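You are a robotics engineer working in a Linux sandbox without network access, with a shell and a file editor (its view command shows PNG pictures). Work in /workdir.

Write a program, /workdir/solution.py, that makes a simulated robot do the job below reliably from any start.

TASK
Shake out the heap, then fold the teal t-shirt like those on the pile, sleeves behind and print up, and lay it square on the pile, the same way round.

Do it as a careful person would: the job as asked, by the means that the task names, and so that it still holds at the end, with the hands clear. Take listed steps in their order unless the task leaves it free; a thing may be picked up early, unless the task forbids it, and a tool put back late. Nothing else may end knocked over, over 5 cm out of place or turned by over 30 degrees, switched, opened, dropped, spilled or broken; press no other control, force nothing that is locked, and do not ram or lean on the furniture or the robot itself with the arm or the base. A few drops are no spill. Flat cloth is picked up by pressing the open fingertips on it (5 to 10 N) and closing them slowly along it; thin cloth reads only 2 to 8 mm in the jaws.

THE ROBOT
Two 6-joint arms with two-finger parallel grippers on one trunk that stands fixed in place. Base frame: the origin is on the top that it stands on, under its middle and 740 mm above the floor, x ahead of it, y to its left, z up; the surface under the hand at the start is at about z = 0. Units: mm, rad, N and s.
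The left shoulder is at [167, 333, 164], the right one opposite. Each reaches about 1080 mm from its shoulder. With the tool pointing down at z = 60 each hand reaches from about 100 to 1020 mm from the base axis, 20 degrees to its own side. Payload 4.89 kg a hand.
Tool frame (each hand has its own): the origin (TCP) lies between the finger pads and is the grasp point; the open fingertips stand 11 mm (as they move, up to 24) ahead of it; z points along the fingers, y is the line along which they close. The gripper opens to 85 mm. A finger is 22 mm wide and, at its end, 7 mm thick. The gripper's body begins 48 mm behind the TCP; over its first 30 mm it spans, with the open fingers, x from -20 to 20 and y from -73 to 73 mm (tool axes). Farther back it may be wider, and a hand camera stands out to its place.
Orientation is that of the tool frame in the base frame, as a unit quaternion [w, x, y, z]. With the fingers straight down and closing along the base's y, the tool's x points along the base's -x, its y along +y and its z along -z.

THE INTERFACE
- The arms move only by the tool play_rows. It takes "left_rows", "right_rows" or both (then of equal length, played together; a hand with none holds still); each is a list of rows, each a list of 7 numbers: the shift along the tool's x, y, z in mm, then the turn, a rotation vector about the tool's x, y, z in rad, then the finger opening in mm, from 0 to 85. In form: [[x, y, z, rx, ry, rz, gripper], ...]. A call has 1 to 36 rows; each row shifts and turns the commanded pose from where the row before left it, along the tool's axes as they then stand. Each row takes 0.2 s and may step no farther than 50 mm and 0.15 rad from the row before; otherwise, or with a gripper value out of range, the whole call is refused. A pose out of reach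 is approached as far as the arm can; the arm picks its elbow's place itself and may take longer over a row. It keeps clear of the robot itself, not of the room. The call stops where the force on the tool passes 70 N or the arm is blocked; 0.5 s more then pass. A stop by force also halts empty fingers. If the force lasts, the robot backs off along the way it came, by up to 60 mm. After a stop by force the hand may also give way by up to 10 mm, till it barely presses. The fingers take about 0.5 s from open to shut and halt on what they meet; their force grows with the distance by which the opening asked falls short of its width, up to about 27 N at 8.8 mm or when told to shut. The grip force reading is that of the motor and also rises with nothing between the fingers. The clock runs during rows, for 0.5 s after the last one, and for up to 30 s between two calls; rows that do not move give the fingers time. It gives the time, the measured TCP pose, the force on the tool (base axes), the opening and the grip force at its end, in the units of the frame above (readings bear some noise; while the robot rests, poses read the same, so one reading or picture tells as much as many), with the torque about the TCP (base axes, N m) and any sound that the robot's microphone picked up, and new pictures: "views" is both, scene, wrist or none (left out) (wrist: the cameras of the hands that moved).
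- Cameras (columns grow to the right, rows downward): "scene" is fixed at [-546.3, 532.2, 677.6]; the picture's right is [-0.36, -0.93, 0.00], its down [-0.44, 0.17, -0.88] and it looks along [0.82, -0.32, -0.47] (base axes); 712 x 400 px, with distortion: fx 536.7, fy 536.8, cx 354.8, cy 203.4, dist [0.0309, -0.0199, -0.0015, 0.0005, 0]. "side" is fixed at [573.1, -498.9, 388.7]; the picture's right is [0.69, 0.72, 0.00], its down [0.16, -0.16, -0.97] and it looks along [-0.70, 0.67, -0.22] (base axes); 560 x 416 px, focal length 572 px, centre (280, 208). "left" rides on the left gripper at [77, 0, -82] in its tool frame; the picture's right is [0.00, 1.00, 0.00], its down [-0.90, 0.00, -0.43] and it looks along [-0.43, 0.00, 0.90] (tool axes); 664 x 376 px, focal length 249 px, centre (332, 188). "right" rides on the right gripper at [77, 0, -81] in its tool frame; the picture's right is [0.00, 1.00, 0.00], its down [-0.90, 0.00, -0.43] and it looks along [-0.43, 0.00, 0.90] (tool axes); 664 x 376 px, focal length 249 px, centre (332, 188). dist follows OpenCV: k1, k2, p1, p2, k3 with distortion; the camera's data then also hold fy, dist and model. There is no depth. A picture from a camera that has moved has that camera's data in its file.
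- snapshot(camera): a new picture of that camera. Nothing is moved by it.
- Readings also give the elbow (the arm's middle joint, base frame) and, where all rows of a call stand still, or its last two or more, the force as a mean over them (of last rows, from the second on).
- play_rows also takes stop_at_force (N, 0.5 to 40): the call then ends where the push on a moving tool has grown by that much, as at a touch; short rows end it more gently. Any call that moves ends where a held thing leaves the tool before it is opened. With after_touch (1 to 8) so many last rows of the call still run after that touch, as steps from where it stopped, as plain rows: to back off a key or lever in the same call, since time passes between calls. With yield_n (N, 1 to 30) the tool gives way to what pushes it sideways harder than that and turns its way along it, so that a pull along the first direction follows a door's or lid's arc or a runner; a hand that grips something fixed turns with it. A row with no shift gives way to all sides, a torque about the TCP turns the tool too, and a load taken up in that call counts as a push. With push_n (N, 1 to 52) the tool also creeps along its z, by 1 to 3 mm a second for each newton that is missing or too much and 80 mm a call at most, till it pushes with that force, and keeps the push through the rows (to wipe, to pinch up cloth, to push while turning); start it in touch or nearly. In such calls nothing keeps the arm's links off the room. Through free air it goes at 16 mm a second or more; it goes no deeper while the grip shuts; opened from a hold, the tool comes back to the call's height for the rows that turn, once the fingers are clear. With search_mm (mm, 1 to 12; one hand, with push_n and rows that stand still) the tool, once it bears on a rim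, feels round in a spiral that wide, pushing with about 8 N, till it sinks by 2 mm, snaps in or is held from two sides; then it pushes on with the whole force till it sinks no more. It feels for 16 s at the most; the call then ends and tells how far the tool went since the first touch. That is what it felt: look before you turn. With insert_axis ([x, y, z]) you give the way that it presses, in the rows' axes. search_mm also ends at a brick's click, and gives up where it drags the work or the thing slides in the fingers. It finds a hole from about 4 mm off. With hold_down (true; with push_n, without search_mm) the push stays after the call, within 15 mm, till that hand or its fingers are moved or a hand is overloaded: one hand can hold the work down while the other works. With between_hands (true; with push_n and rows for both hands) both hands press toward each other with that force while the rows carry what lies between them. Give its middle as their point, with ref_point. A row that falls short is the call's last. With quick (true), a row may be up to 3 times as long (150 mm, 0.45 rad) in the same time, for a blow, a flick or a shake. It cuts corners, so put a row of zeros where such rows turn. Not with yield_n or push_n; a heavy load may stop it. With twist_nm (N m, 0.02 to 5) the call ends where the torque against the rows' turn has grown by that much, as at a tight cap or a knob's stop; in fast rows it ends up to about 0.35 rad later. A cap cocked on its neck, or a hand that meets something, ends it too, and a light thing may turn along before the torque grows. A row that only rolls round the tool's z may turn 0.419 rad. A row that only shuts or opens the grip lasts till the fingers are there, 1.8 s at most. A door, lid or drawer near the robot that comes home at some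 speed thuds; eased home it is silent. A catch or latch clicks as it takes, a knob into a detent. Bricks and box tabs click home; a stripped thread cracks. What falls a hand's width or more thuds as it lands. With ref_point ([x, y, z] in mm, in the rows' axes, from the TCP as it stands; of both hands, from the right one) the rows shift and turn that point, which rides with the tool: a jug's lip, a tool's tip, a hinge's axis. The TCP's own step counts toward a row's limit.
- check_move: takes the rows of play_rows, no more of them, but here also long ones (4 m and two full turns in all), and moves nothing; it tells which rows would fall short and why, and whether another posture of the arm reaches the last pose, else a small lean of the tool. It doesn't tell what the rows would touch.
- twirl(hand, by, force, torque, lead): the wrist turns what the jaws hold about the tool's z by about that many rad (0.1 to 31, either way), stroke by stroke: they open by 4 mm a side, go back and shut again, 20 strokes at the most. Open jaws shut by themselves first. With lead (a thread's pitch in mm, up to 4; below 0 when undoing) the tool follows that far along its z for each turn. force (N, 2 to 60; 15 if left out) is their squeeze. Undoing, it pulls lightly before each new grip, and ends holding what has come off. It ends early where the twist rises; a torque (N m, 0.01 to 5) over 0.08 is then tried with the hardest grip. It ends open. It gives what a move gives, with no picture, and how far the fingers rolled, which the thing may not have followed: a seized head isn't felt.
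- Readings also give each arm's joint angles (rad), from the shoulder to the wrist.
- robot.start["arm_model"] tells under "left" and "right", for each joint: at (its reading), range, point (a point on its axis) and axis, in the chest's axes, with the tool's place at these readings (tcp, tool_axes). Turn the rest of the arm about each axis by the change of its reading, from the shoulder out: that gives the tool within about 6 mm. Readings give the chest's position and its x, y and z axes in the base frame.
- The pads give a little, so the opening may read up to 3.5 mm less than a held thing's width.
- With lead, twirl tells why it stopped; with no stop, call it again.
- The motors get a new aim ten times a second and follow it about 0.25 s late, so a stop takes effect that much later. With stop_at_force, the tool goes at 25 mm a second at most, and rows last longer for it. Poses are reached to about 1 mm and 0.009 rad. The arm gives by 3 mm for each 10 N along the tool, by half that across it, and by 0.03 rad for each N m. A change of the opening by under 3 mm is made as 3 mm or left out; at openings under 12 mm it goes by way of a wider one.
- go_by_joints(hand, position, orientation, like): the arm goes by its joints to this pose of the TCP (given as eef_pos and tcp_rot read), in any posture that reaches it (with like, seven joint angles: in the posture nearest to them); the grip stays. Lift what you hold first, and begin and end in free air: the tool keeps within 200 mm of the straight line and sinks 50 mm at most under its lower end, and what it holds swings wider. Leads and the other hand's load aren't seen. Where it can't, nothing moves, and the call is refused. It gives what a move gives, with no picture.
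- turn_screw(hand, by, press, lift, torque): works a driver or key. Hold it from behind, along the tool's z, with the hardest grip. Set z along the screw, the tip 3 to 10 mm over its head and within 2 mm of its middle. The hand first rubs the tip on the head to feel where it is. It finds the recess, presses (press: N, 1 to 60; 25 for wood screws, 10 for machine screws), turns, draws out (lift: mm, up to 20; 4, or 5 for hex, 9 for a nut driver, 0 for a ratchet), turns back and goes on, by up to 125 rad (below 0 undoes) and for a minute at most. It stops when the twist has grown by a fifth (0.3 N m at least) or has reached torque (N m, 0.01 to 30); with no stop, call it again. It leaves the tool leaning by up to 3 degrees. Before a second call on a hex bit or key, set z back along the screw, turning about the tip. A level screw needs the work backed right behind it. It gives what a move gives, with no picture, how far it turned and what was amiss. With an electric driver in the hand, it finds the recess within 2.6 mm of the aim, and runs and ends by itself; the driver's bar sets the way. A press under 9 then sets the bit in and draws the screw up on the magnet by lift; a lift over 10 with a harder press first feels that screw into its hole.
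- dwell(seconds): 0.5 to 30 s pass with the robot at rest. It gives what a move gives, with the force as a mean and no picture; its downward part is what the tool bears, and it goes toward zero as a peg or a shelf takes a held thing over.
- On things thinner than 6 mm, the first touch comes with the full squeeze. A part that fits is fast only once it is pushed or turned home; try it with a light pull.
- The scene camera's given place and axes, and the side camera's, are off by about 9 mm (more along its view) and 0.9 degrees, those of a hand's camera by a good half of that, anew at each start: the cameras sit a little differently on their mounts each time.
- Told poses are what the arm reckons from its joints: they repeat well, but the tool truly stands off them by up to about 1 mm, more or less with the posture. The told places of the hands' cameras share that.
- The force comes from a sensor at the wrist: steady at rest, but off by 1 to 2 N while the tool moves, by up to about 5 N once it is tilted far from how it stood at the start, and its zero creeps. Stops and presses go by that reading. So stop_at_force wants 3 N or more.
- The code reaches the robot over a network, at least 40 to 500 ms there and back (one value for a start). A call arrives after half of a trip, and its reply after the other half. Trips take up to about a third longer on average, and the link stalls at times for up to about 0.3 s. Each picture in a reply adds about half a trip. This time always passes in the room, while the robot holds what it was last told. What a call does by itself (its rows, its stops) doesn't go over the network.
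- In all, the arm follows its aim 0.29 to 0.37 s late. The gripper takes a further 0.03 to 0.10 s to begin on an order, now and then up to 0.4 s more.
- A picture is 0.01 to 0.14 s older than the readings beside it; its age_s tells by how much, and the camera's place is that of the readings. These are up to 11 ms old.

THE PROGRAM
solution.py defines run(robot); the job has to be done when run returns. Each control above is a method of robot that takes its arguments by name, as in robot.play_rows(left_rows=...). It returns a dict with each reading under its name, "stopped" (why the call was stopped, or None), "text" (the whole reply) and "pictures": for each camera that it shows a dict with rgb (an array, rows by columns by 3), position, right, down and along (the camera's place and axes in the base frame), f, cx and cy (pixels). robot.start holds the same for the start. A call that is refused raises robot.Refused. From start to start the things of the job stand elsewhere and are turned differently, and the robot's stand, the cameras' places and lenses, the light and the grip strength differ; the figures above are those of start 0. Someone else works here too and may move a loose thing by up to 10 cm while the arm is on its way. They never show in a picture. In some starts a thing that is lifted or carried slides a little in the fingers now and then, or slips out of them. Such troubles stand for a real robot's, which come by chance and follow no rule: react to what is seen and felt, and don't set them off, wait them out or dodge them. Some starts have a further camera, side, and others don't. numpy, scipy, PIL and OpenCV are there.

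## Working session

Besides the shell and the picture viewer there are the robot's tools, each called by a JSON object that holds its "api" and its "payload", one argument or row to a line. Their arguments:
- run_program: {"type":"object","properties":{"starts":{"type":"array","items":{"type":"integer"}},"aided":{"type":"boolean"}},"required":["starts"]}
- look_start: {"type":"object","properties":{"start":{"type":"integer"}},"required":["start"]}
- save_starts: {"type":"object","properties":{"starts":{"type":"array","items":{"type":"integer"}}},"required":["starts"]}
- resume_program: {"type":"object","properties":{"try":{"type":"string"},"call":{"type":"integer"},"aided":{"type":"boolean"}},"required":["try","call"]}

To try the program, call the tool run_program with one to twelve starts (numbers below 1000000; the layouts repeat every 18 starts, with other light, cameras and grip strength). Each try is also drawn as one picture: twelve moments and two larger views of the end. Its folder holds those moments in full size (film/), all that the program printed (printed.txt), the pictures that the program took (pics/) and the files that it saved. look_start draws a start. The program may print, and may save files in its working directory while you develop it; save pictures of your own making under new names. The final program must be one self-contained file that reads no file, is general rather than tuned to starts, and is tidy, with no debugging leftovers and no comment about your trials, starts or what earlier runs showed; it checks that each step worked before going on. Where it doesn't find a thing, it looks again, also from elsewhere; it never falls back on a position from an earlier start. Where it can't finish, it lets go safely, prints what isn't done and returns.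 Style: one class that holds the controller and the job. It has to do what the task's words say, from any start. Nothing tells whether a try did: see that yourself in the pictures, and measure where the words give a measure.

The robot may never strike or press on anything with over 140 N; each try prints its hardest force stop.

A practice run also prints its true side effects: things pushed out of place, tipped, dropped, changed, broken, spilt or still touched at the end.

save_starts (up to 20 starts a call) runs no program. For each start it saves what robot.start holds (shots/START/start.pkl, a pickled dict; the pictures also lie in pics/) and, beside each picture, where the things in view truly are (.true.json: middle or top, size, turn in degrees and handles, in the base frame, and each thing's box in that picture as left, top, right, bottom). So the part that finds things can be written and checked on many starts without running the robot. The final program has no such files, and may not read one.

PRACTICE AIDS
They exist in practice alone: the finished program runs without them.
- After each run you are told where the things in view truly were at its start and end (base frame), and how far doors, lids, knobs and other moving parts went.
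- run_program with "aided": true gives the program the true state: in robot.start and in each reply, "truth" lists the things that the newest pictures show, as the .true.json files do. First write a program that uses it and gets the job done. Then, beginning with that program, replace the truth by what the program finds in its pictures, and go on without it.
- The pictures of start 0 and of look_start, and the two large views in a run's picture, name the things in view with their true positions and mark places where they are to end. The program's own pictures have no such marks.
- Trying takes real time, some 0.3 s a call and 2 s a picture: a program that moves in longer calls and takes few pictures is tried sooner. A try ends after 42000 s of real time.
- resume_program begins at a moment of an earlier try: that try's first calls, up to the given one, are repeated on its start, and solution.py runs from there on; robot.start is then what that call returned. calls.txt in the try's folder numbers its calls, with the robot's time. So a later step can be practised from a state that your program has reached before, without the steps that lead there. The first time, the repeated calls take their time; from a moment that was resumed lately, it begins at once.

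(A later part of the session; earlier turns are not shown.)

View /workdir/tmp/a.png

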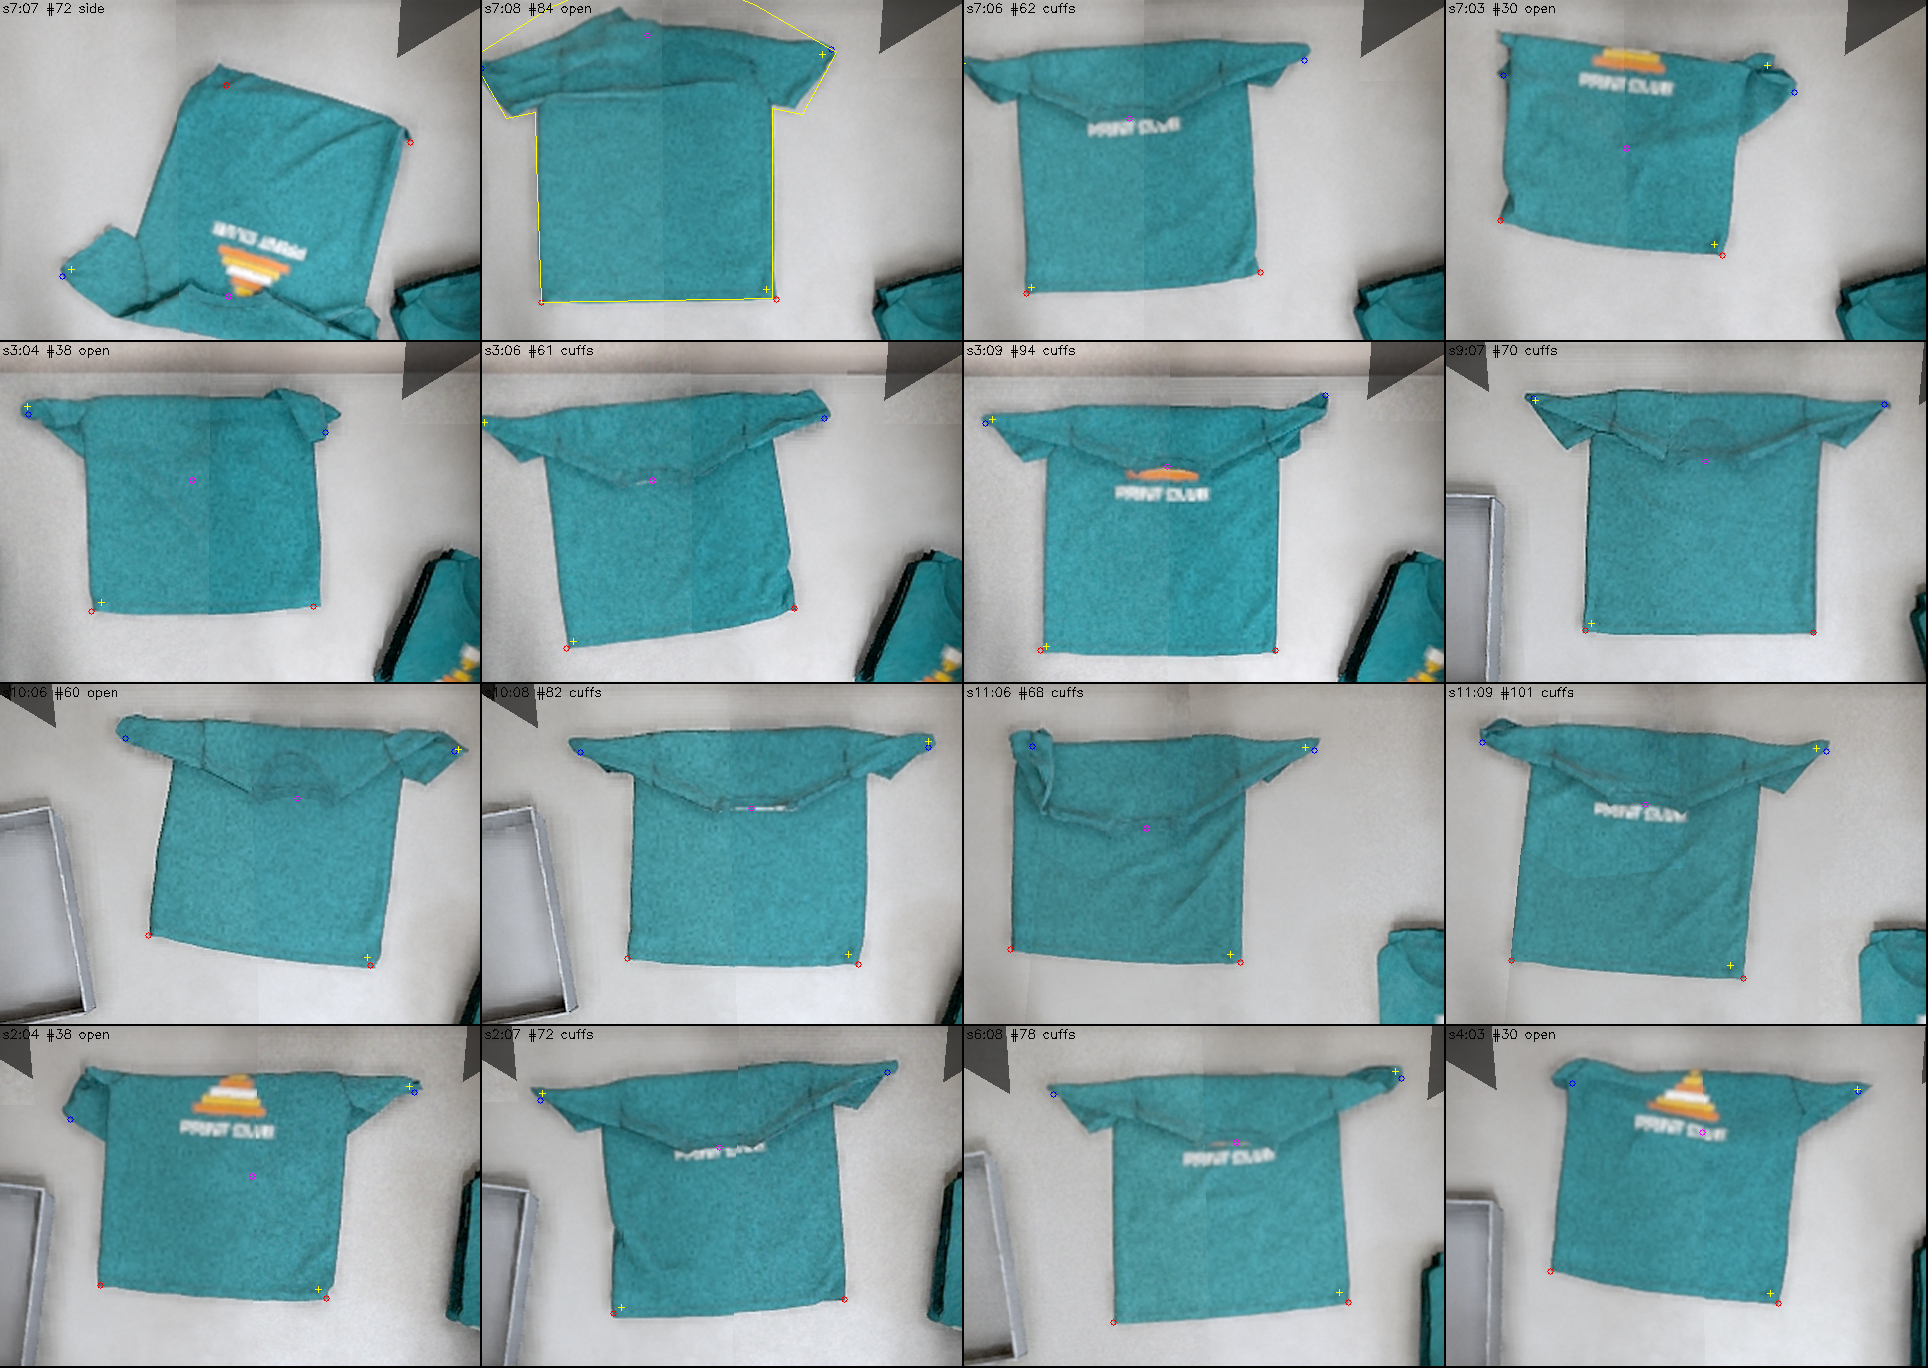

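```bash
cd /workdir; cat dev/a_arm.py
```

```text
"""Shakes out a heaped t-shirt, folds it and lays it on the pile of folded ones.

A hand's pose is [x, y, z, yaw, lean x, lean y, opening]: the place of the shut fingertips (mm), the turn
about the vertical and the way the fingers point off straight down (degrees), and the finger opening (mm).
Pictures are spread over a grid on the table, on which all things are found.
"""
import itertools
from types import SimpleNamespace

import cv2
import numpy as np
from scipy.optimize import least_squares
from scipy.spatial.transform import Rotation

HANDS = ("left", "right")
SIDE = {"left": 1.0, "right": -1.0}
X, Y, Z, YAW, LEAN_X, LEAN_Y, GRIP = range(7)
LEAN, TURNS = slice(LEAN_X, GRIP), slice(YAW, GRIP)
TIP = 24.0
BERTH = np.array([-5] * 11 + [0] * 10 + [42] * 7 + [0] * 3)
CELL = 2.0
GRID_X, GRID_Y = np.meshgrid(np.arange(0, 860, CELL), np.arange(-640, 780, CELL), indexing="ij")
# Half of the flat shirt's outline: distance down from the top of the neck, and sideways from the middle (mm).
OUTLINE = np.array([(16, 0), (11, 35), (0, 55), (43, 153), (116, 274), (208, 222), (199, 178), (270, 177), (484, 173), (484, 0)], float)
NAPE, NECK, SHOULDER, CUFF, ARMPIT, WAIST, HEM, HEM_MIDDLE = 0, 2, 3, 4, 6, 7, 8, 9
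LENGTH, WIDTH, LAYER = OUTLINE[HEM, 0], 2 * OUTLINE[HEM, 1], 1.3


def unit(v):
    v = np.asarray(v, float)
    return v / max(np.linalg.norm(v), 1e-9)


def across(v):
    return np.array([-v[1], v[0]])


def heading(degrees):
    return np.array([np.cos(np.radians(degrees)), np.sin(np.radians(degrees))])


def bearing(v):
    return np.degrees(np.arctan2(v[1], v[0]))


def wrap(angle, near=0.0, period=360.0):
    return (angle - near + period / 2) % period - period / 2 + near


def apart(a, b):
    return np.linalg.norm(np.asarray(a)[..., :2] - np.asarray(b)[..., :2], axis=-1)


class Trouble(Exception):
    """A step did not come out as planned."""


class ShirtFolder:
    def __init__(self, robot):
        self.robot = robot
        self.state = robot.start
        self.base = {h: np.array(robot.start["arm_model"][h]["point"][0][:2], float) for h in HANDS}
        self.grip = {h: min(85.0, self.width(h)) for h in HANDS}
        self.random = np.random.default_rng(0)
        self.mount = {h: np.zeros(6) for h in HANDS}
        self.wall, self.shelf = 700.0, 690.0
        self.clutter = np.zeros(GRID_X.shape, bool)
        self.free = np.full(GRID_X.shape, 999.0)
        self.clutter_top = 62.0
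        self.pile = None
        self.middle = 60.0
        self.site = None
        self.held = []
        self.untwisted = 0

    # ------------------------------------------------------------------ the arms' model

    @staticmethod
    def rotations(poses):
        poses = np.atleast_2d(poses)
        zero = np.zeros(len(poses))
        lean = Rotation.from_rotvec(np.radians(np.column_stack([poses[:, LEAN_Y], -poses[:, LEAN_X], zero])))
        spin = Rotation.from_rotvec(np.radians(np.column_stack([zero, zero, poses[:, YAW]])))
        return (lean * spin).as_matrix() @ np.diag([-1.0, 1.0, -1.0])

    @staticmethod
    def retreat(opening):
        """How far the open fingertips stand behind the shut ones."""
        return 57.0 * (1 - np.sqrt(1 - (max(opening / 2 - 5, 0) / 57.0) ** 2))

    def width(self, hand):
        return self.state[hand + "_grip_width"]

    def force(self, hand):
        return np.array(self.state[hand + "_ft_force"], float)

    def pose(self, hand):
        w, x, y, z = self.state[hand + "_tcp_rot"]
        rot = Rotation.from_quat([x, y, z, w]).as_matrix()
        tip = np.array(self.state[hand + "_eef_pos"], float) + TIP * rot[:, 2]
        lean = unit(rot[:2, 2]) * np.degrees(np.arccos(np.clip(-rot[2, 2], -1, 1)))
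        upright = Rotation.from_rotvec(np.radians([-lean[1], lean[0], 0])).as_matrix() @ rot
        joints = np.degrees(self.state[hand + "_joint angles"])
        yaw = wrap(bearing(-upright[:2, 0]), SIDE[hand] * (joints[-1] - joints[0]))
        return np.array([*tip, yaw, *lean, self.grip[hand]])

    def poses(self):
        return {h: self.pose(h) for h in HANDS}

    def skeleton(self, hand, poses):
        """Spheres that wrap the arm at these poses, and how far each pose is from a limit or a thing (mm)."""
        poses = np.atleast_2d(poses)
        side, up = SIDE[hand], np.array([0.0, 0.0, 1.0])
        tx, ty, tz = np.moveaxis(self.rotations(poses), 2, 0)
        tip = poses[:, :3]
        wrist = tip - (242 + TIP) * tz
        foot = np.array([*self.base[hand], 164.0])
        offset = wrist - foot
        rho = np.hypot(offset[:, 0], offset[:, 1])
        pan = np.arctan2(offset[:, 1], offset[:, 0]) + side * np.arcsin(np.minimum(134 / rho, 1))
        out = np.column_stack([np.cos(pan), np.sin(pan), 0 * pan])
        inward = side * np.cross(out, up)
        link = side * np.cross(inward, tz)
        link /= np.linalg.norm(link, axis=1, keepdims=True)
        knuckle = wrist - 100 * link
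        r, h = ((knuckle - foot) * out).sum(1), knuckle[:, 2] - foot[2]
        span = np.hypot(r, h)
        rise = np.arctan2(r, h) - np.arccos(np.clip((425 ** 2 + span ** 2 - 392 ** 2) / (850 * span), -1, 1))
        elbow = foot + 425 * (np.sin(rise)[:, None] * out + np.cos(rise)[:, None] * up)
        cuff, shoulder = knuckle - 127 * inward, foot + 138 * inward
        roll = wrap(np.degrees(np.arctan2((link * ty).sum(1), -(link * tx).sum(1))), np.degrees(pan) - poses[:, YAW])
        half = poses[:, GRIP, None] / 2
        tool = [(tip - 22 * tz + k * (half + 4) * ty, 16) for k in (-1, 1)]
        tool += [(tip - 80 * tz + k * (16 + 0.7 * half) * ty, 30) for k in (-1, 1)]
        tool += [(tip - 112 * tz + 84 * tx, 34), (tip - 135 * tz + 50 * tx, 22)]
        tool += [(tip - d * tz, 44) for d in (135, 180, 225, 275)] + [(wrist - 50 * link, 44)]
        fore = [(knuckle - 10 * link, 46), (knuckle - 65 * inward, 44), (cuff, 48)]
        fore += [(cuff + (elbow - cuff) * t, 42 + 14 * t) for t in (0.17, 0.34, 0.5, 0.67, 0.84, 1.0)]
        upper = [(elbow + 70 * inward, 60), (elbow + 145 * inward, 62)]
        upper += [(shoulder + (elbow - foot) * t, 48) for t in (0.17, 0.34, 0.5, 0.67, 0.84)]
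        upper += [(shoulder + 10 * inward, 64), (foot + 70 * inward, 62), (foot + 0 * out, 64), (foot - 110 * up + 0 * out, 76)]
        parts = tool + fore + upper
        centres = np.stack([c for c, _ in parts], 1)
        radii = np.array([r for _, r in parts], float)
        n, m = len(tool), len(tool) + len(fore)
        own = np.minimum(self.gap(centres[:, :n + 1], radii[:n + 1], centres[:, m + 2:], (radii + 0.5 * BERTH)[m + 2:]),
                         self.gap(centres[:, :n - 1], radii[:n - 1], centres[:, n + 3:m], radii[n + 3:m]))
        own = np.minimum(own, self.gap(centres[:, 4:6], radii[4:6], centres[:, n + 2:n + 3], radii[n + 2:n + 3]))
        post = np.array([[[-0.08 * z, 0.0, z] for z in range(40, 960, 70)]])
        things = np.hypot(self.lookup(self.free, centres[:, :n]), np.maximum(centres[:, :n, 2] - self.clutter_top, 0))
        margins = [own - 12, 808 - span, span - 165, rho - 175, 3 * (168 - np.abs(roll)),
                   self.gap(centres[:, :m + 2], radii[:m + 2], post, np.full(post.shape[1], 50.0)) - 10,
                   (things - radii[:n]).min(1) + 4, (centres[:, 2:m, 2] - radii[2:m]).min(1),
                   self.wall - 8 - (centres[..., 0] + radii).max(1),
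                   self.shelf - 8 - (centres[..., 1] + radii).max(1)]
        return centres, radii + BERTH, np.min(margins, 0)

    @staticmethod
    def gap(a, ra, b, rb):
        distance = np.linalg.norm(a[..., :, None, :] - b[..., None, :, :], axis=-1)
        return (distance - ra[:, None] - rb).min((-1, -2))

    def room(self, poses):
        """The room (mm) of the left arm, of the right arm and between the two, at each pair of poses."""
        (a, ra, ma), (b, rb, mb) = (self.skeleton(h, poses[h]) for h in HANDS)
        return np.array(np.broadcast_arrays(ma, mb, self.gap(a, ra, b, rb) - 15))

    def clearance(self, tracks):
        """The least room that the arms have along these waypoints, a tight first one left aside."""
        room = self.room(self.sample(tracks, 45.0, 12.0))
        return (room[:, 1:] - np.minimum(room[:, :1], 0)).min()

    def ease(self, tracks, others=None):
        """These waypoints with the hands turned and leant just as far as it takes to give the arms room."""
        tracks = {h: np.array(t, float) for h, t in tracks.items()}
        still = {h: (others or self.poses())[h] for h in HANDS if h not in tracks}
        scale = np.array([22.0, 11.0, 11.0])
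        best = np.zeros((len(tracks), 3))
        for i in range(len(next(iter(tracks.values())))):
            before = best
            for spread in (0.0, 1.6, 1.1, 0.7, 0.45, 0.3, 0.18):
                tries = best + spread * self.random.normal(size=(70 if spread else 2, *best.shape))
                tries[0], tries[1] = best, 0.5 * best
                poses = {h: t[i] + np.pad(tries[:, k] * scale, ((0, 0), (3, 1))) for k, (h, t) in enumerate(tracks.items())}
                lack = np.maximum(11 - self.room({**still, **poses}), 0)
                cost = (lack ** 2).sum(0) / 5 + (tries ** 2 + 0.6 * (tries - before) ** 2).sum((1, 2))
                best = tries[cost.argmin()]
                if cost.min() < 1.5:
                    break
            for k, track in enumerate(tracks.values()):
                track[i, TURNS] += best[k] * scale
        return {h: list(t) for h, t in tracks.items()}

    # ------------------------------------------------------------------ motion

    def complete(self, tracks, start=None):
        """Both hands' waypoints from where they stand; a hand with none, or with fewer, holds still."""
        count = max(len(t) for t in tracks.values())
        full = {}
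        for hand, pose in (start or self.poses()).items():
            track = [pose, *tracks.get(hand, [])]
            full[hand] = np.array(track + track[-1:] * (count + 1 - len(track)), float)
        return full

    @staticmethod
    def sample(tracks, step, turn):
        change = np.array([np.diff(t, axis=0) for t in tracks.values()])
        spin, tilt = np.abs(change[..., YAW]), np.linalg.norm(change[..., LEAN], axis=2)
        swing = np.sqrt(spin ** 2 + tilt ** 2 + 0.8 * spin * tilt)
        length = np.linalg.norm(change[..., :3], axis=2) + TIP * np.radians(tilt + 0.6 * spin)
        counts = np.ceil(np.maximum(length / step, swing / turn).max(0) - 1e-6).clip(1).astype(int)
        times = np.concatenate([[0]] + [i + np.arange(1, n + 1) / n for i, n in enumerate(counts)])
        return {h: np.column_stack([np.interp(times, np.arange(len(t)), c) for c in t.T]) for h, t in tracks.items()}

    def rows(self, tracks, step, turn):
        rows = {}
        for hand, poses in self.sample(tracks, step, turn).items():
            rot = self.rotations(poses)
            tcp = poses[:, :3] - TIP * rot[:, :, 2]
            shift = np.einsum("nji,nj->ni", rot[:-1], np.diff(tcp, axis=0))
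            twist = Rotation.from_matrix(rot[:-1].transpose(0, 2, 1) @ rot[1:]).as_rotvec()
            rows[hand + "_rows"] = np.column_stack([shift, twist, poses[1:, GRIP].clip(0, 85)]).tolist()
        return rows

    def permitted(self, tracks):
        """Whether the robot itself finds these waypoints in reach."""
        full = self.complete(tracks)
        for step in (80, 120, 200, 400):
            rows = self.rows(full, step, step / 4)
            if len(rows["left_rows"]) <= 36:
                break
        try:
            reply = self.robot.check_move(**{k: v[:36] for k, v in rows.items()})
        except self.robot.Refused:
            return True
        return not any("fall short" in key for key in reply)

    def play(self, tracks, step=110.0, turn=20.0, views="none", check=True, **options):
        """Moves the hands through their waypoints, `step` mm and `turn` degrees a row at most."""
        full = self.complete(tracks)
        if check and self.clearance(full) < -8:
            raise Trouble("no clear way for the arms")
        if step > 48 or turn > 8:
            options["quick"] = True
        rows = self.rows({h: full[h] for h in tracks}, step, turn)
        count = len(next(iter(rows.values())))
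        for first in range(0, count, 36):
            part = {k: v[first:first + 36] for k, v in rows.items()}
            self.send(**part, views=views if first + 36 >= count else "none", **options)
            if self.state["stopped"]:
                break
        if self.state["stopped"] and "stop_at_force" not in options:
            raise Trouble(self.state["stopped"])
        if not options.keys() & {"stop_at_force", "push_n"}:
            if any(np.linalg.norm(self.pose(h)[:3] - full[h][-1, :3]) > 25 for h in tracks):
                raise Trouble("a hand fell short")

    def send(self, **call):
        try:
            self.state = self.robot.play_rows(**call)
        except self.robot.Refused as refusal:
            raise Trouble(f"a move was refused: {refusal}") from None
        self.grip.update({h: call[h + "_rows"][-1][-1] for h in HANDS if h + "_rows" in call})

    @staticmethod
    def vary(pose, shift=(), z=None, grip=None):
        pose = np.array(pose, float)
        pose[:len(shift)] += shift
        if z is not None:
            pose[Z] = z
        if grip is not None:
            pose[GRIP] = grip
        return pose

    def rest(self, hand):
        return np.array([420, 40 + 400 * SIDE[hand], 380, 0, 0, 0, 85.0])

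    def route(self, goals, height=150.0, patience=0):
        """A clear way to these poses that crosses the table no lower than `height`, or None."""
        now = self.poses()
        lift = {h: self.vary(now[h], z=max(now[h][Z], 60)) for h in goals}
        rise = {h: self.vary(now[h], z=max(now[h][Z], height)) for h in goals}
        over = {h: self.vary(goals[h], z=max(goals[h][Z], height)) for h in goals}
        home = {h: np.array([450, 30 + 300 * SIDE[h], 300, -20 * SIDE[h], 0, 0, now[h][GRIP]]) for h in goals}

        def detour(start):
            noise = [60, 60, 60, 25, 12, 12, 0] * self.random.normal(size=(len(goals), 7))
            via = {h: start[h] + (home[h] - start[h]) * self.random.random() + n for h, n in zip(goals, noise)}
            return {h: self.vary(pose, z=max(pose[Z], height)) for h, pose in via.items()}

        def ways():
            for stops in ([rise, over], [rise, home, over], [lift, over], [lift, home, over]):
                for order in [(None,) * 2] + list(itertools.product(goals, repeat=2)):
                    way = [stops[0]]
                    for start, end, first in zip(stops, stops[1:], order):
                        way += [{h: end[h] if first in (None, h) else start[h] for h in goals}, end]
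                    yield way + [goals]
            for _ in range(patience):
                yield [lift, detour(rise), detour(over), over, goals]

        for way in ways():
            way = [b for a, b in zip([now] + way, way) if any(np.abs(a[h] - b[h]).max() > 0.5 for h in goals)] or [goals]
            tracks = {h: [stop[h] for stop in way] for h in goals}
            if self.clearance(self.complete(tracks)) >= -3:
                return tracks
        return None

    def travel(self, goals, views="none"):
        way = self.route(goals, patience=600)
        if way is None:
            raise Trouble("no clear way for the arms")
        self.play(way, step=130, turn=24, views=views)

    # ------------------------------------------------------------------ grasping

    @staticmethod
    def corner_spot(corner, depth=16.0, opening=38.0):
        """A place to gather a corner: the jaws close across it."""
        return SimpleNamespace(point=corner.point - depth * corner.outward, outward=corner.outward, opening=opening, layers=0, floor=0.0)

    @staticmethod
    def edge_spot(edge, outward, layers, depth, beyond=7.0):
        """A place to take all layers of an edge: one finger pins them `depth` inside it, the other sweeps them in."""
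        return SimpleNamespace(point=edge - depth * outward, outward=outward, opening=depth + beyond, layers=layers, floor=0.0)

    def closing(self, spot, grasp, opening):
        """The pose at this opening on the way to a grasp, with the fingertips touching."""
        pose = self.vary(grasp, grip=opening)
        sideways = np.radians(np.linalg.norm(grasp[LEAN]))
        pose[Z] = spot.floor + 10 * np.sin(sideways) - self.retreat(opening) * np.cos(sideways)
        if spot.layers:
            gap = max(opening, 2.4 * LAYER * spot.layers - 3)
            tilt = np.arcsin(max(LAYER * spot.layers - 1.5, 0) / (gap + 7))
            pose[:2] += gap / 2 * np.cos(tilt) * spot.outward
            pose[Z] += LAYER * spot.layers - gap / 2 * np.sin(tilt)
            pose[LEAN] -= np.degrees(tilt) * spot.outward
        return pose

    def grasp_options(self, hand, spot):
        """Postures in which this hand can pinch at the spot, the spheres round the arm in each, and their cost."""
        poses, cost = [], []
        pan = bearing(spot.point - self.base[hand]) + 15 * SIDE[hand]
        swings, leans = ((0, 12, -12), (0, 6, -6, 13, -13, 22, -22)) if spot.layers else ((0, 22, -22), (0, 12, -12, 24, -24, 36, -36))
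        for flip, swing, lean in itertools.product((0, 180), swings, leans):
            yaw = wrap(bearing(spot.outward) + 90 * bool(spot.layers) + flip + swing, pan)
            poses.append([*(spot.point + 8 * np.sign(lean) * heading(yaw)), 0, yaw, *(lean * heading(yaw)), 0])
            cost.append((abs(lean) + abs(swing) * 1.2) * (2 if spot.layers else 1) + abs(yaw - pan) / 12)
        starts = np.array([self.closing(spot, np.array(pose), spot.opening) for pose in poses])
        centres, radii, margin = self.skeleton(hand, starts)
        keep = (margin > 0) & (self.skeleton(hand, starts + [0, 0, 60, 0, 0, 0, 0])[2] > 0)
        return np.array(poses)[keep], centres[keep], radii, (np.array(cost) - np.minimum(margin, 24) / 3)[keep]

    def plan_grasp(self, spots, sequel):
        """Picks hands and postures for pinching at the spots so that the moves after it are possible too.

        sequel(shut, spot_of) gives those moves' waypoints from the poses of the shut hands, or None.
        """
        choices = []
        for order in itertools.permutations(HANDS, len(spots)):
            options = [self.grasp_options(h, spot) for h, spot in zip(order, spots)]
            if any(len(option[0]) == 0 for option in options):
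                continue
            reach = sum(apart(spot.point, self.base[h]) for h, spot in zip(order, spots)) / 15
            if len(order) == 1:
                choices += [(cost + reach, order, [pose]) for pose, cost in zip(options[0][0], options[0][3])]
                continue
            (pa, a, ra, ca), (pb, b, rb, cb) = options
            room = self.gap(a[:, None], ra, b[None], rb) - 12
            choices += [(ca[i] + cb[j] + reach - min(room[i, j], 30) / 3, order, [pa[i], pb[j]]) for i, j in np.argwhere(room > 0)]
        tried = []
        for _, order, poses in sorted(choices, key=lambda choice: choice[0]):
            yaws = np.array([pose[YAW] for pose in poses])
            if sum(order == o and np.abs(yaws - y).max() < 90 for o, y in tried) >= 2:
                continue
            tried.append((order, yaws))
            grasps, spot_of = dict(zip(order, poses)), dict(zip(order, spots))
            after = sequel({h: self.closing(spot_of[h], grasps[h], 0) for h in order}, spot_of)
            hover = {h: self.vary(self.closing(spot_of[h], grasps[h], spot_of[h].opening), (0, 0, 22)) if h in grasps
                     else self.rest(h) for h in HANDS}
            way = after and self.route(hover, patience=40)
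            if not way:
                continue
            after = self.ease(after, hover)
            if self.clearance(self.complete(after, hover)) > -3 and self.permitted({h: way[h] + after.get(h, []) for h in HANDS}):
                return SimpleNamespace(grasps=grasps, spot_of=spot_of, way=way, tracks=after)
        return None

    def pinch(self, plan, press=7.0):
        """Sets the open fingertips down on the planned spots and closes them along the cloth."""
        self.play(plan.way, step=130, turn=24)
        strokes = {h: np.array([self.closing(spot, plan.grasps[h], spot.opening * part) for part in (1, 1, 0.8, 0.6, 0.4, 0.2, 0, 0)])
                   for h, spot in plan.spot_of.items()}
        high = list(strokes)
        for _ in range(2):
            self.play({h: [self.vary(strokes[h][0], (0, 0, -1))] for h in high}, step=5.5, turn=8, check=False, stop_at_force=6)
            high = [h for h in strokes if self.pose(h)[Z] > strokes[h][0, Z] + 3 and self.force(h)[Z] < 2]
            if not high:
                break
        for hand, stroke in strokes.items():
            above = self.pose(hand)[Z] - stroke[0, Z]
            if above > 22:
                raise Trouble("something lies under the fingers")
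            stroke[:, Z] += above
            stroke[::2, :2] += 1.3 * heading(stroke[0, YAW])
        self.play({h: list(stroke) for h, stroke in strokes.items()}, step=40, turn=8, check=False, push_n=press)
        self.check_hold(strokes)

    def check_hold(self, hands):
        if min(self.width(h) for h in hands) < 0.8:
            raise Trouble("the fingers hold no cloth")

    def release(self, wipes, gap=26.0):
        """Opens the fingers, draws each hand off along its wipe, which smooths the pinched bit, and lifts it."""
        tracks = {}
        for hand, wipe in wipes.items():
            now = self.vary(self.pose(hand), grip=self.width(hand) + gap)
            rise = gap / 2 * abs(np.radians(now[LEAN]) @ across(heading(now[YAW])))
            tracks[hand] = [self.vary(now, (*wipe * part, rise + z)) for part, z in ((0.3, 0), (0.6, 1), (0.8, 3), (1, 12), (1, 45))]
        if self.clearance(self.complete(tracks)) < -3:
            tracks = self.ease(tracks)
        self.play(tracks, step=45, turn=8, check=False)

    def let_go(self):
        """Lowers whatever is held, opens the hands and lifts them clear."""
        holding = [h for h in HANDS if self.grip[h] < 10]
        if any(self.width(h) > 0.8 and self.pose(h)[Z] > 140 for h in holding):
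            low = self.ease({h: [self.vary(self.pose(h), z=min(self.pose(h)[Z], 110))] for h in holding})
            if self.clearance(self.complete(low)) > -8:
                self.play(low, step=40, turn=8, check=False)
        if holding:
            self.play({h: [self.vary(self.pose(h), (0, 0, 4 * i), grip=50) for i in (1, 2, 3)] for h in holding},
                      step=40, turn=8, check=False)
        self.play(self.ease({h: [self.vary(p, z=max(p[Z], 160))] for h, p in self.poses().items()}), 45, 8, check=False)
```

```bash
cd /workdir; cat dev/b_see.py dev/c_shirt.py
```

```text
    # ------------------------------------------------------------------ cameras

    def picture(self, hand):
        """The hand camera's newest picture, with its place corrected for the way it sits on its mount."""
        raw = self.state["pictures"][hand]
        axes = np.column_stack([raw["right"], raw["down"], raw["along"]])
        return SimpleNamespace(hand=hand, rgb=raw["rgb"], f=raw["f"], centre=np.array([raw["cx"], raw["cy"]]),
                               place=np.array(raw["position"], float) + axes @ self.mount[hand][:3],
                               axes=axes @ Rotation.from_rotvec(self.mount[hand][3:]).as_matrix())

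    def photograph(self, goals):
        """Moves the open hands to these poses, or as near as there is room, and takes their pictures."""
        goals = self.ease({h: [[*goals[h], 85.0] if h in goals else self.rest(h)] for h in HANDS})
        self.travel({h: goals[h][0] for h in HANDS}, views="wrist")
        for hand in HANDS:
            if hand not in self.state["pictures"]:
                self.state["pictures"][hand] = self.robot.snapshot(camera=hand)["pictures"][hand]
        return {h: self.picture(h) for h in HANDS}

    @staticmethod
    def past_fingers(u, v):
        """Whether these directions of a hand camera pass its open fingers."""
        return (v < 0.12) | ((np.abs(u) < 0.26) & (v < 0.6)) | (v < 0.12 + 0.6 * (np.abs(u) - 0.64))

    def features(self, picture):
        grey = cv2.cvtColor(picture.rgb, cv2.COLOR_RGB2GRAY).astype(np.float32)
        grey = (255 * np.sqrt(grey / np.percentile(grey, 97)).clip(0, 1)).astype(np.uint8)
        points, marks = cv2.SIFT_create(0, 4, 0.012, 12, 1.4, True).detectAndCompute(grey, None)
        uv = (np.array([p.pt for p in points]) + 0.5 - picture.centre) / picture.f
        keep = self.past_fingers(uv[:, 0], uv[:, 1] + 0.03)
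        rays = np.column_stack([uv, np.ones(len(uv))])[keep]
        return SimpleNamespace(rays=rays / np.linalg.norm(rays, axis=1, keepdims=True),
                               marks=np.sqrt(marks / marks.sum(1, keepdims=True))[keep],
                               sizes=np.array([p.size for p in points])[keep])

    @staticmethod
    def meeting(a, ray_a, b, ray_b):
        """By what angle two rays miss each other, how far along each they come closest, and their angle's sine."""
        normal = np.cross(ray_a, ray_b)
        sine = np.maximum(np.linalg.norm(normal, axis=-1), 1e-6)
        far_a, far_b = ((np.cross(b - a, ray) * normal).sum(-1) / sine ** 2 for ray in (ray_b, ray_a))
        return ((b - a) * normal).sum(-1) / sine / np.maximum(np.hypot(far_a, far_b), 1), far_a, far_b, sine

    def calibrate(self, pictures):
        """Finds how the hand cameras sit on their mounts, from the marks that several pictures share."""
        found, matches = [self.features(p) for p in pictures], []
        for i, j in itertools.combinations(range(len(pictures)), 2):
            a, b = found[i], found[j]
            ray_a, ray_b = (a.rays @ pictures[i].axes.T)[:, None], (b.rays @ pictures[j].axes.T)[None]
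            miss, far_a, far_b, sine = self.meeting(pictures[i].place, ray_a, pictures[j].place, ray_b)
            point = pictures[i].place + far_a[..., None] * ray_a
            likely = (np.abs(miss) < 0.04) & (np.minimum(far_a, far_b) > 100) & (np.maximum(far_a, far_b) < 1100)
            likely &= (sine > 0.15) & (point[..., Z] > -40) & ((point[..., Z] < 170) | (point[..., Y] > self.shelf))
            likely &= np.minimum(*(apart(point, self.base[h]) for h in HANDS)) > 130
            likely &= np.abs(np.log(np.abs(a.sizes[:, None] * far_a / (b.sizes * far_b + 1e-9)) + 1e-9)) < 0.43
            unlike = np.where(likely, np.sqrt(np.maximum(2 - 2 * a.marks @ b.marks.T, 0)), 2)
            best, two = unlike.argmin(1), np.partition(unlike, 1, axis=1)
            sure = (unlike.argmin(0)[best] == np.arange(len(best))) & (two[:, 0] < np.minimum(0.42, 0.8 * two[:, 1]))
            matches += [(i, j, *a.rays[p], *b.rays[best[p]], np.hypot(a.sizes[p], b.sizes[best[p]])) for p in np.flatnonzero(sure)]
        if len(matches) < 60:
            return
        matches = np.array(matches)
        i, j = matches[:, :2].T.astype(int)
        places, axes = np.array([p.place for p in pictures]), np.array([p.axes for p in pictures])
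        owner, usual = [HANDS.index(p.hand) for p in pictures], np.array([4.5] * 3 + [0.008] * 3)

        def misses(guess):
            mount = (guess.reshape(2, 6) * usual)[owner]
            turned = axes @ Rotation.from_rotvec(mount[:, 3:]).as_matrix()
            moved = places + np.einsum("nij,nj->ni", axes, mount[:, :3])
            miss = self.meeting(moved[i], np.einsum("nij,nj->ni", turned[i], matches[:, 2:5]),
                                moved[j], np.einsum("nij,nj->ni", turned[j], matches[:, 5:8]))[0]
            return miss / np.hypot(0.0012, 0.00018 * matches[:, 8])

        guess = np.zeros(12)
        for tolerance in np.geomspace(18, 2, 12):
            weights = 1 / (1 + (misses(guess) / tolerance) ** 2)
            guess = least_squares(lambda g: np.r_[misses(g) * weights, g], guess, max_nfev=5).x
        self.mount = dict(zip(HANDS, guess.reshape(2, 6) * usual))
        for picture in pictures:
            picture.place = picture.place + picture.axes @ self.mount[picture.hand][:3]
            picture.axes = picture.axes @ Rotation.from_rotvec(self.mount[picture.hand][3:]).as_matrix()

    def plan_view(self, picture, z):
        """The picture spread over the grid at height z, white-balanced on the table, and where it is valid."""
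        local = (np.stack([GRID_X, GRID_Y, np.full_like(GRID_X, z)], -1) - picture.place) @ picture.axes
        uv = local[..., :2] / np.maximum(local[..., 2:], 1.0)
        pixel = (picture.centre + picture.f * uv - 0.5).astype(np.float32)
        valid = (pixel > 0).all(-1) & (pixel < np.array(picture.rgb.shape[1::-1]) - 1).all(-1)
        valid &= self.past_fingers(uv[..., 0], uv[..., 1])
        view = cv2.remap(cv2.GaussianBlur(picture.rgb.astype(np.float32), (0, 0), 0.6), pixel, None, cv2.INTER_LINEAR)
        sample = view[valid & (GRID_X > 100) & (GRID_X < 720) & (np.abs(GRID_Y) < 470)][::7]
        grey = sample[np.ptp(sample, axis=1) < 0.3 * sample.max(1)]
        return view / np.maximum(np.median(grey if len(grey) > 200 else sample, axis=0), 1), valid

    @staticmethod
    def colours(view):
        """How teal and how warm (the print's orange and yellow) each cell is, from 0 to 1."""
        r, g, b = np.moveaxis(view, -1, 0)
        teal = np.clip((g - r) / (g + r + 0.06) / 0.27, 0, 1) * (b < 1.16 * g + 0.02)
        warm = np.clip(((r - b) / (r + b + 0.06) - 0.1) / 0.3, 0, 1) * (r > 0.55)
        return teal, warm

    def merge(self, pictures, z=2.0, skip_pile=False):
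        """Where these pictures together show cloth, the print and anything at all, at height z."""
        total, cloth, ink = 0, 0, 0
        for picture in pictures:
            view, valid = self.plan_view(picture, z)
            if skip_pile:
                rim = self.box(self.pile, 14)
                shade = picture.place[:2] + (rim - picture.place[:2]) * (picture.place[Z] - z) / (picture.place[Z] - self.pile.top)
                valid &= ~self.filled(np.vstack([rim, shade]))
            teal, warm = self.colours(view)
            weight = valid / (apart(np.stack([GRID_X, GRID_Y], -1), picture.place) ** 2 + 250.0 ** 2) ** 2 * 1e11
            total, cloth, ink = total + weight, cloth + np.maximum(teal, warm) * weight, ink + warm * weight
        table = (GRID_X > 20) & (GRID_X < self.wall) & (GRID_Y < 590) & (GRID_Y > -580)
        return (cloth > 0.55 * total) & table, (ink > 0.4 * total) & table, total > 0

    # ------------------------------------------------------------------ shapes on the grid

    @staticmethod
    def index(points):
        return np.round((np.asarray(points)[..., :2] - [GRID_X[0, 0], GRID_Y[0, 0]]) / CELL).astype(int)

    def lookup(self, grid, points):
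        index = self.index(points).clip(0, np.array(grid.shape) - 1)
        return grid[index[..., 0], index[..., 1]]

    def filled(self, points):
        hull = cv2.convexHull(self.index(points)[:, ::-1].astype(np.int32))
        return cv2.fillConvexPoly(np.zeros(GRID_X.shape, np.uint8), hull, 1) > 0

    @staticmethod
    def box(shape, margin=0.0):
        return np.array([shape.centre + i * (shape.length / 2 + margin) * shape.axis + j * (shape.width / 2 + margin) * across(shape.axis)
                         for i, j in ((1, 1), (1, -1), (-1, -1), (-1, 1))])

    @staticmethod
    def blobs(mask, least=4000.0):
        mask = cv2.morphologyEx(mask.astype(np.uint8), cv2.MORPH_OPEN, cv2.getStructuringElement(cv2.MORPH_CROSS, (3, 3)))
        mask = cv2.morphologyEx(mask, cv2.MORPH_CLOSE, np.ones((3, 3), np.uint8))
        contours = cv2.findContours(mask, cv2.RETR_EXTERNAL, cv2.CHAIN_APPROX_NONE)[0]
        found = [cv2.drawContours(np.zeros_like(mask), [c], 0, 1, -1) > 0 for c in contours if cv2.contourArea(c) * CELL ** 2 > least]
        return sorted(found, key=lambda blob: -blob.sum())

    @staticmethod
    def cells(mask):
        return np.column_stack([GRID_X[mask], GRID_Y[mask]])

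    @staticmethod
    def distance(mask):
        """How far each cell is from the mask (mm)."""
        return CELL * cv2.distanceTransform((~mask).astype(np.uint8), cv2.DIST_L2, 5)

    @staticmethod
    def outline(mask):
        contours = cv2.findContours(mask.astype(np.uint8), cv2.RETR_EXTERNAL, cv2.CHAIN_APPROX_NONE)[0]
        return max(contours, key=len)[:, 0, ::-1] * CELL + [GRID_X[0, 0], GRID_Y[0, 0]]

    def corners(self, mask, radius=36.0):
        """The outline's jutting points, each with its outward direction and the share of cloth round it."""
        rim, inside = self.outline(mask), self.cells(mask)
        disc = cv2.getStructuringElement(cv2.MORPH_ELLIPSE, (2 * int(radius / CELL) + 1,) * 2).astype(np.float32)
        share = self.lookup(cv2.filter2D(mask.astype(np.float32), -1, disc / disc.sum()), rim)
        found = []
        for i in np.argsort(share):
            if share[i] < 0.44 and all(apart(rim[i], corner.point) > 45 for corner in found):
                outward = unit(rim[i] - inside[apart(inside, rim[i]) < 45].mean(0))
                found.append(SimpleNamespace(point=rim[i], outward=outward, share=share[i]))
        return found

    def rectangle(self, mask, towards):
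        """The rectangle that the mask fills, with its axis as near to `towards` as it goes."""
        points = self.cells(mask)
        angle = wrap(cv2.minAreaRect(points.astype(np.float32))[2], bearing(towards), 90)
        axis = heading(angle)
        (back, front), (right, left) = (np.percentile(points @ way, (1.5, 98.5)) for way in (axis, across(axis)))
        length, width = (front - back) / 0.97, (left - right) / 0.97
        return SimpleNamespace(centre=axis * (back + front) / 2 + across(axis) * (left + right) / 2, axis=axis,
                               length=length, width=width, fill=len(points) * CELL ** 2 / (length * width))

    # ------------------------------------------------------------------ the workplace

    def survey(self):
        """Looks over the table from several sides: sets the cameras right and finds the wall, the pile and other things."""
        stations = [((380, 280, 490, 0, -20, 0), (380, -150, 490, 0, -20, 0)),
                    ((330, 330, 330, -80, 0, 0), (430, -60, 300, -100, 0, 0)),
                    ((480, 200, 400, -165, 10, 0), (480, -220, 330, -150, 0, 0)),
                    ((430, 160, 260, -100, 0, 15), (360, -280, 400, 60, 0, 0)),
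                    ((400, 200, 330, 80, 0, 0), (520, -130, 300, 165, 0, 0)),
                    ((450, 300, 490, 0, -9, 0), (450, -200, 490, 0, -9, 0))]
        views = [self.photograph(dict(zip(HANDS, station))) for station in stations]
        self.calibrate([picture for view in views for picture in view.values()])
        self.wall = self.find_wall(views[-1].values())
        self.find_clutter(views[-1]["left"])
        self.find_pile([views[0], views[-1]])

    def find_wall(self, pictures):
        """Where the table ends ahead: the nearest line across it at which the colour changes."""
        changes = []
        for picture in pictures:
            view, valid = self.plan_view(picture, 0.0)
            strip = np.abs(GRID_Y[0] - picture.place[Y]) < 140
            shade = np.median(np.log(view[:, strip] + 0.02), axis=1)
            step = np.abs(shade[6:] - shade[:-6]).sum(1) + 4 * np.abs((shade[6:] - shade[:-6]) @ [1, 0, -1])
            changes.append(step * valid[3:-3, strip].all(1))
        change = np.min(changes, 0) * (GRID_X[3:-3, 0] > 640)
        return GRID_X[3 + np.argmax(change > 0.6 * change.max()), 0] if change.max() > 0.12 else 730.0

    def find_clutter(self, picture):
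        """Marks the table as taken from the first sharp edge on its left side outward."""
        view, valid = self.plan_view(picture, 55.0)
        shade = cv2.GaussianBlur(np.log(view.mean(-1) + 0.05).astype(np.float32), (0, 0), 1.3)
        slope = np.hypot(*np.gradient(shade))
        cloth = self.distance(np.maximum(*self.colours(view)) > 0.7) < 30
        edges = (slope > 0.035) & (self.distance(~valid) > 8) & ~cloth & (GRID_Y > 150) & (GRID_X < self.wall - 70)
        _, labels, stats, _ = cv2.connectedComponentsWithStats(edges.astype(np.uint8))
        edges &= stats[:, 2:4].max(1)[labels] * CELL > 50
        self.clutter = np.maximum.accumulate(edges | (GRID_Y > 600), axis=1)
        nearest = np.argmax(valid.any(1)) + 12
        self.clutter[:nearest] |= self.clutter[nearest]

    def find_pile(self, views):
        """Finds the squarest printed block of cloth in these pairs of pictures, and measures it from above."""
        best, choice = 0.0, None
        for view in views:
            cloth, ink, _ = self.merge([view["right"]], 60.0)
            for blob in self.blobs(cloth, 25000):
                score = self.rectangle(blob, (1, 0)).fill + 0.2 * ((ink & blob).sum() > 250)
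                if score > best + 0.03:
                    best, choice = score, self.cells(blob).mean(0)
        if choice is None or not self.measure_pile(choice):
            raise Trouble("the pile can't be made out")

    def measure_pile(self, near):
        """Measures the pile from above; returns whether it showed as a clean block."""
        for _ in range(3):
            pictures = self.photograph({"right": (near[X] + 115, near[Y], 420, 0, -18, 0),
                                        "left": (near[X] + 115, near[Y] + 330, 420, 0, -18, -14)})
            close, rays = self.distance(self.filled(np.array([near]))) < 250, []
            for picture in pictures.values():
                cloth, ink, _ = self.merge([picture], 60.0)
                blob = max(self.blobs(cloth & close) or [close], key=lambda b: (b & (self.distance(~close) > 150)).sum())
                if (ink & blob).sum() > 150:
                    rays += [picture.place, unit(np.array([*self.cells(ink & blob).mean(0), 60.0]) - picture.place)]
            if len(rays) < 4:
                continue
            mark = rays[0] + self.meeting(*rays)[1] * rays[1]
            cloth, _, _ = self.merge([pictures["right"]], mark[Z] - 8)
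            blob = min(self.blobs(cloth), key=lambda b: self.lookup(self.distance(b), mark))
            pile = self.rectangle(blob, self.cells(blob).mean(0) - mark[:2])
            if apart(pile.centre, near) < 45 and pile.fill > 0.85:
                pile.top, pile.mark = mark[Z], mark[:2]
                self.pile, self.clutter_top = pile, max(mark[Z], 60.0)
                self.free = self.distance(self.clutter | self.filled(self.box(pile, 6)))
                return True
            near = pile.centre
        return False

    # ------------------------------------------------------------------ making out the shirt

    def look(self):
        """The loose shirt as it now lies on the table."""
        pictures = []
        for x, reach, lean in ((450, 140, -9), (340, 190, -24), (520, 300, -9)):
            pictures += self.photograph({h: (x, self.middle + reach * SIDE[h], 490, 0, lean, 0) for h in HANDS}).values()
            if len(pictures) == 2:
                self.follow_pile(pictures[-1])
            cloth, ink, seen = self.merge(pictures, skip_pile=True)
            blobs = self.blobs(cloth)
            unseen = ~seen & ~self.filled(self.box(self.pile, 90))
            if blobs and (self.distance(unseen)[blobs[0]] < 5).sum() < 12:
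                break
        if not blobs:
            raise Trouble("the shirt isn't to be seen")
        return self.describe(blobs[0], ink)

    def follow_pile(self, picture):
        """Measures the pile anew if the picture shows that it has been moved."""
        cloth, _, seen = self.merge([picture], self.pile.top)
        bare = seen & self.filled(self.box(self.pile, -12)) & ~np.any([cloth, *self.blobs(cloth)], axis=0)
        if bare.sum() * CELL ** 2 > 1200 and self.measure_pile(self.pile.centre):
            self.choose_site()

    def describe(self, mask, ink):
        depth = cv2.GaussianBlur(self.distance(mask) - self.distance(~mask), (0, 0), 1.5)
        slope = np.gradient(depth)
        return SimpleNamespace(mask=mask, ink=self.cells(ink & mask), rim=self.outline(mask), cells=self.cells(mask),
                               area=mask.sum() * CELL ** 2, corners=self.corners(mask), depth=depth,
                               normal=(slope[0] + 1j * slope[1]) / np.maximum(np.hypot(*slope), 1e-6))

    @staticmethod
    def local(shirt, points):
        """Points as distance down from the neck's top and sideways from the middle line."""
        return (points - shirt.top) @ np.column_stack([shirt.down, across(shirt.down)])

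    @staticmethod
    def world(shirt, points):
        return shirt.top + np.asarray(points) @ np.array([shirt.down, across(shirt.down)])

    def landmark(self, shirt, which, side):
        return self.world(shirt, OUTLINE[which] * [1, side])

    @staticmethod
    def pattern(runs):
        """Points and normals, as complex numbers, along runs (side, first, last) of the flat shirt's outline."""
        points, normals = [], []
        for side, first, last in runs:
            for a, b in zip(OUTLINE[first:last], OUTLINE[first + 1:last + 1]):
                count = max(int(apart(a, b) / 9), 2)
                points += list((a + np.outer((np.arange(count) + 0.5) / count, b - a)) * [1, side])
                normals += [across(unit(b - a)) * [1, side]] * count
        return np.array(points) @ [1, 1j], np.array(normals) @ [1, 1j]

    def agreement(self, view, pattern, places, tolerance=7.0):
        """How much of the pattern lies on the cloth's outline at each place [x, y, turn], from 0 to 1."""
        turn = np.exp(1j * np.radians(places[:, 2:]))
        points = places[:, :1] + 1j * places[:, 1:2] + turn * pattern[0]
        points = np.stack([points.real, points.imag], -1)
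        facing = np.maximum((self.lookup(view.normal, points) / (turn * pattern[1])).real, 0)
        return (np.exp(-(self.lookup(view.depth, points) / tolerance) ** 2) * facing ** 4).mean(1)

    def match(self, view, runs, anchor, places):
        """The shirt's frame in which these runs fit the cloth's outline best, given rough places of one point."""
        points, normals = self.pattern(runs)
        steps, best = np.array(list(itertools.product((-1, 0, 1), repeat=3))), np.array(places, float)
        turn = 60 / np.abs(points - complex(*anchor)).mean()
        for size in (7, 5, 3.5, 2.5, 1.5, 1, 1):
            tries = (best[:, None] + steps * size * [1, 1, turn]).reshape(-1, 3)
            scores = self.agreement(view, (points - complex(*anchor), normals), tries, max(7, 2 * size))
            best = tries[np.argsort(-scores)[:4]]
        down = heading(best[0, 2])
        return SimpleNamespace(top=best[0, :2] - anchor[0] * down - anchor[1] * across(down), down=down, score=scores.max())

    def find_sleeves(self, view):
        """The sleeves that lie flat, best first, each as the shirt's frame that it implies."""
        found = []
        for side, corner in itertools.product((1, -1), view.corners):
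            places = [(*corner.point, bearing(corner.outward) - 100 * side + swing) for swing in (-15, 0, 15)]
            sleeve = self.match(view, [(side, SHOULDER, WAIST)], OUTLINE[CUFF] * [1, side], places)
            if sleeve.score > 0.7 and apart(corner.point, self.landmark(sleeve, CUFF, side)) < 30:
                sleeve.side, sleeve.cuff = side, corner
                found.append(sleeve)
        return sorted(found, key=lambda sleeve: -sleeve.score)

    def find_hem(self, view):
        """The shirt's frame by the two corners that look most like the hem's: a body apart, between straight edges."""
        off_rim, found = np.abs(view.depth), []
        for a, b in itertools.permutations(view.corners, 2):
            span, body, middle = apart(a.point, b.point), across(unit(b.point - a.point)), (a.point + b.point) / 2
            if abs(span - WIDTH) > 60 or not self.lookup(view.mask, middle + np.outer([50, 110, 170], body)).all():
                continue
            misfit = self.lookup(off_rim, np.linspace(a.point, b.point, 15)).mean() + abs(span - WIDTH + 5) / 8
            for corner in (a, b):
                misfit += min(self.lookup(off_rim, corner.point + np.outer(np.arange(20, 200, 15), heading(bearing(body) + swing))).mean()
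                              + abs(swing) / 4 for swing in range(-24, 25, 3))
            rank = misfit + 6 * (self.was_held(a) + self.was_held(b)) * (view.area < 140000)
            found.append(SimpleNamespace(top=middle + LENGTH * body, down=-body, corners={1: b, -1: a}, misfit=misfit, rank=rank))
        return min((hem for hem in found if hem.misfit < 28), key=lambda hem: hem.rank, default=None)

    def find_shirt(self, view, guesses):
        """The flat shirt's outline fitted to the cloth, with how much is missing from it and how much sticks out."""
        middle = np.array([LENGTH / 2, 0])
        shirt = self.match(view, [(side, NAPE, HEM_MIDDLE) for side in (1, -1)], middle,
                           [(*self.world(guess, middle), bearing(guess.down)) for guess in guesses])
        corners = self.index(self.world(shirt, np.vstack([OUTLINE, OUTLINE[::-1] * [1, -1]])))
        flat = cv2.fillPoly(np.zeros(GRID_X.shape, np.uint8), [corners[:, ::-1].astype(np.int32)], 1) > 0
        missing = self.local(shirt, self.cells(flat & (view.depth > 8)))
        shirt.missing = len(missing) * CELL ** 2
        shirt.missing_middle = (np.abs(missing[:, 1]) < 130).sum() * CELL ** 2
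        shirt.excess = (view.mask & (self.distance(flat) > 10)).sum() * CELL ** 2
        return shirt

    def print_up(self, view, shirt):
        """Whether the print shows where it would on a shirt that lies on its back."""
        u, v = self.local(shirt, view.ink).T
        return ((u > 150) & (u < 290) & (np.abs(v) < 130)).sum() > 80

    def was_held(self, corner):
        return any(apart(corner.point, place) < 60 for place in self.held)

    def rim_point(self, view, point):
        """The outline where it comes nearest to the point, and the way out from there."""
        edge = view.rim[apart(view.rim, point).argmin()]
        return SimpleNamespace(point=edge, outward=unit(edge - view.cells[apart(view.cells, edge) < 45].mean(0)))

    def corner_near(self, view, point, within):
        corners = [corner for corner in view.corners if apart(corner.point, point) < within]
        return min(corners, key=lambda c: apart(c.point, point) + 250 * c.share, default=None)

    def reach(self, view, shirt, point, way, width=8.0):
        """Where the cloth ends on the line through a point along `way`; all three in the shirt's frame."""
        offset = self.local(shirt, view.cells) - point
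        band = offset[np.abs(offset @ across(way)) < width] @ way
        if len(band) < 20:
            raise Trouble("the cloth doesn't lie where it should")
        return point + (np.sort(band)[-int(width / CELL)] + CELL / 2) * np.array(way)
```

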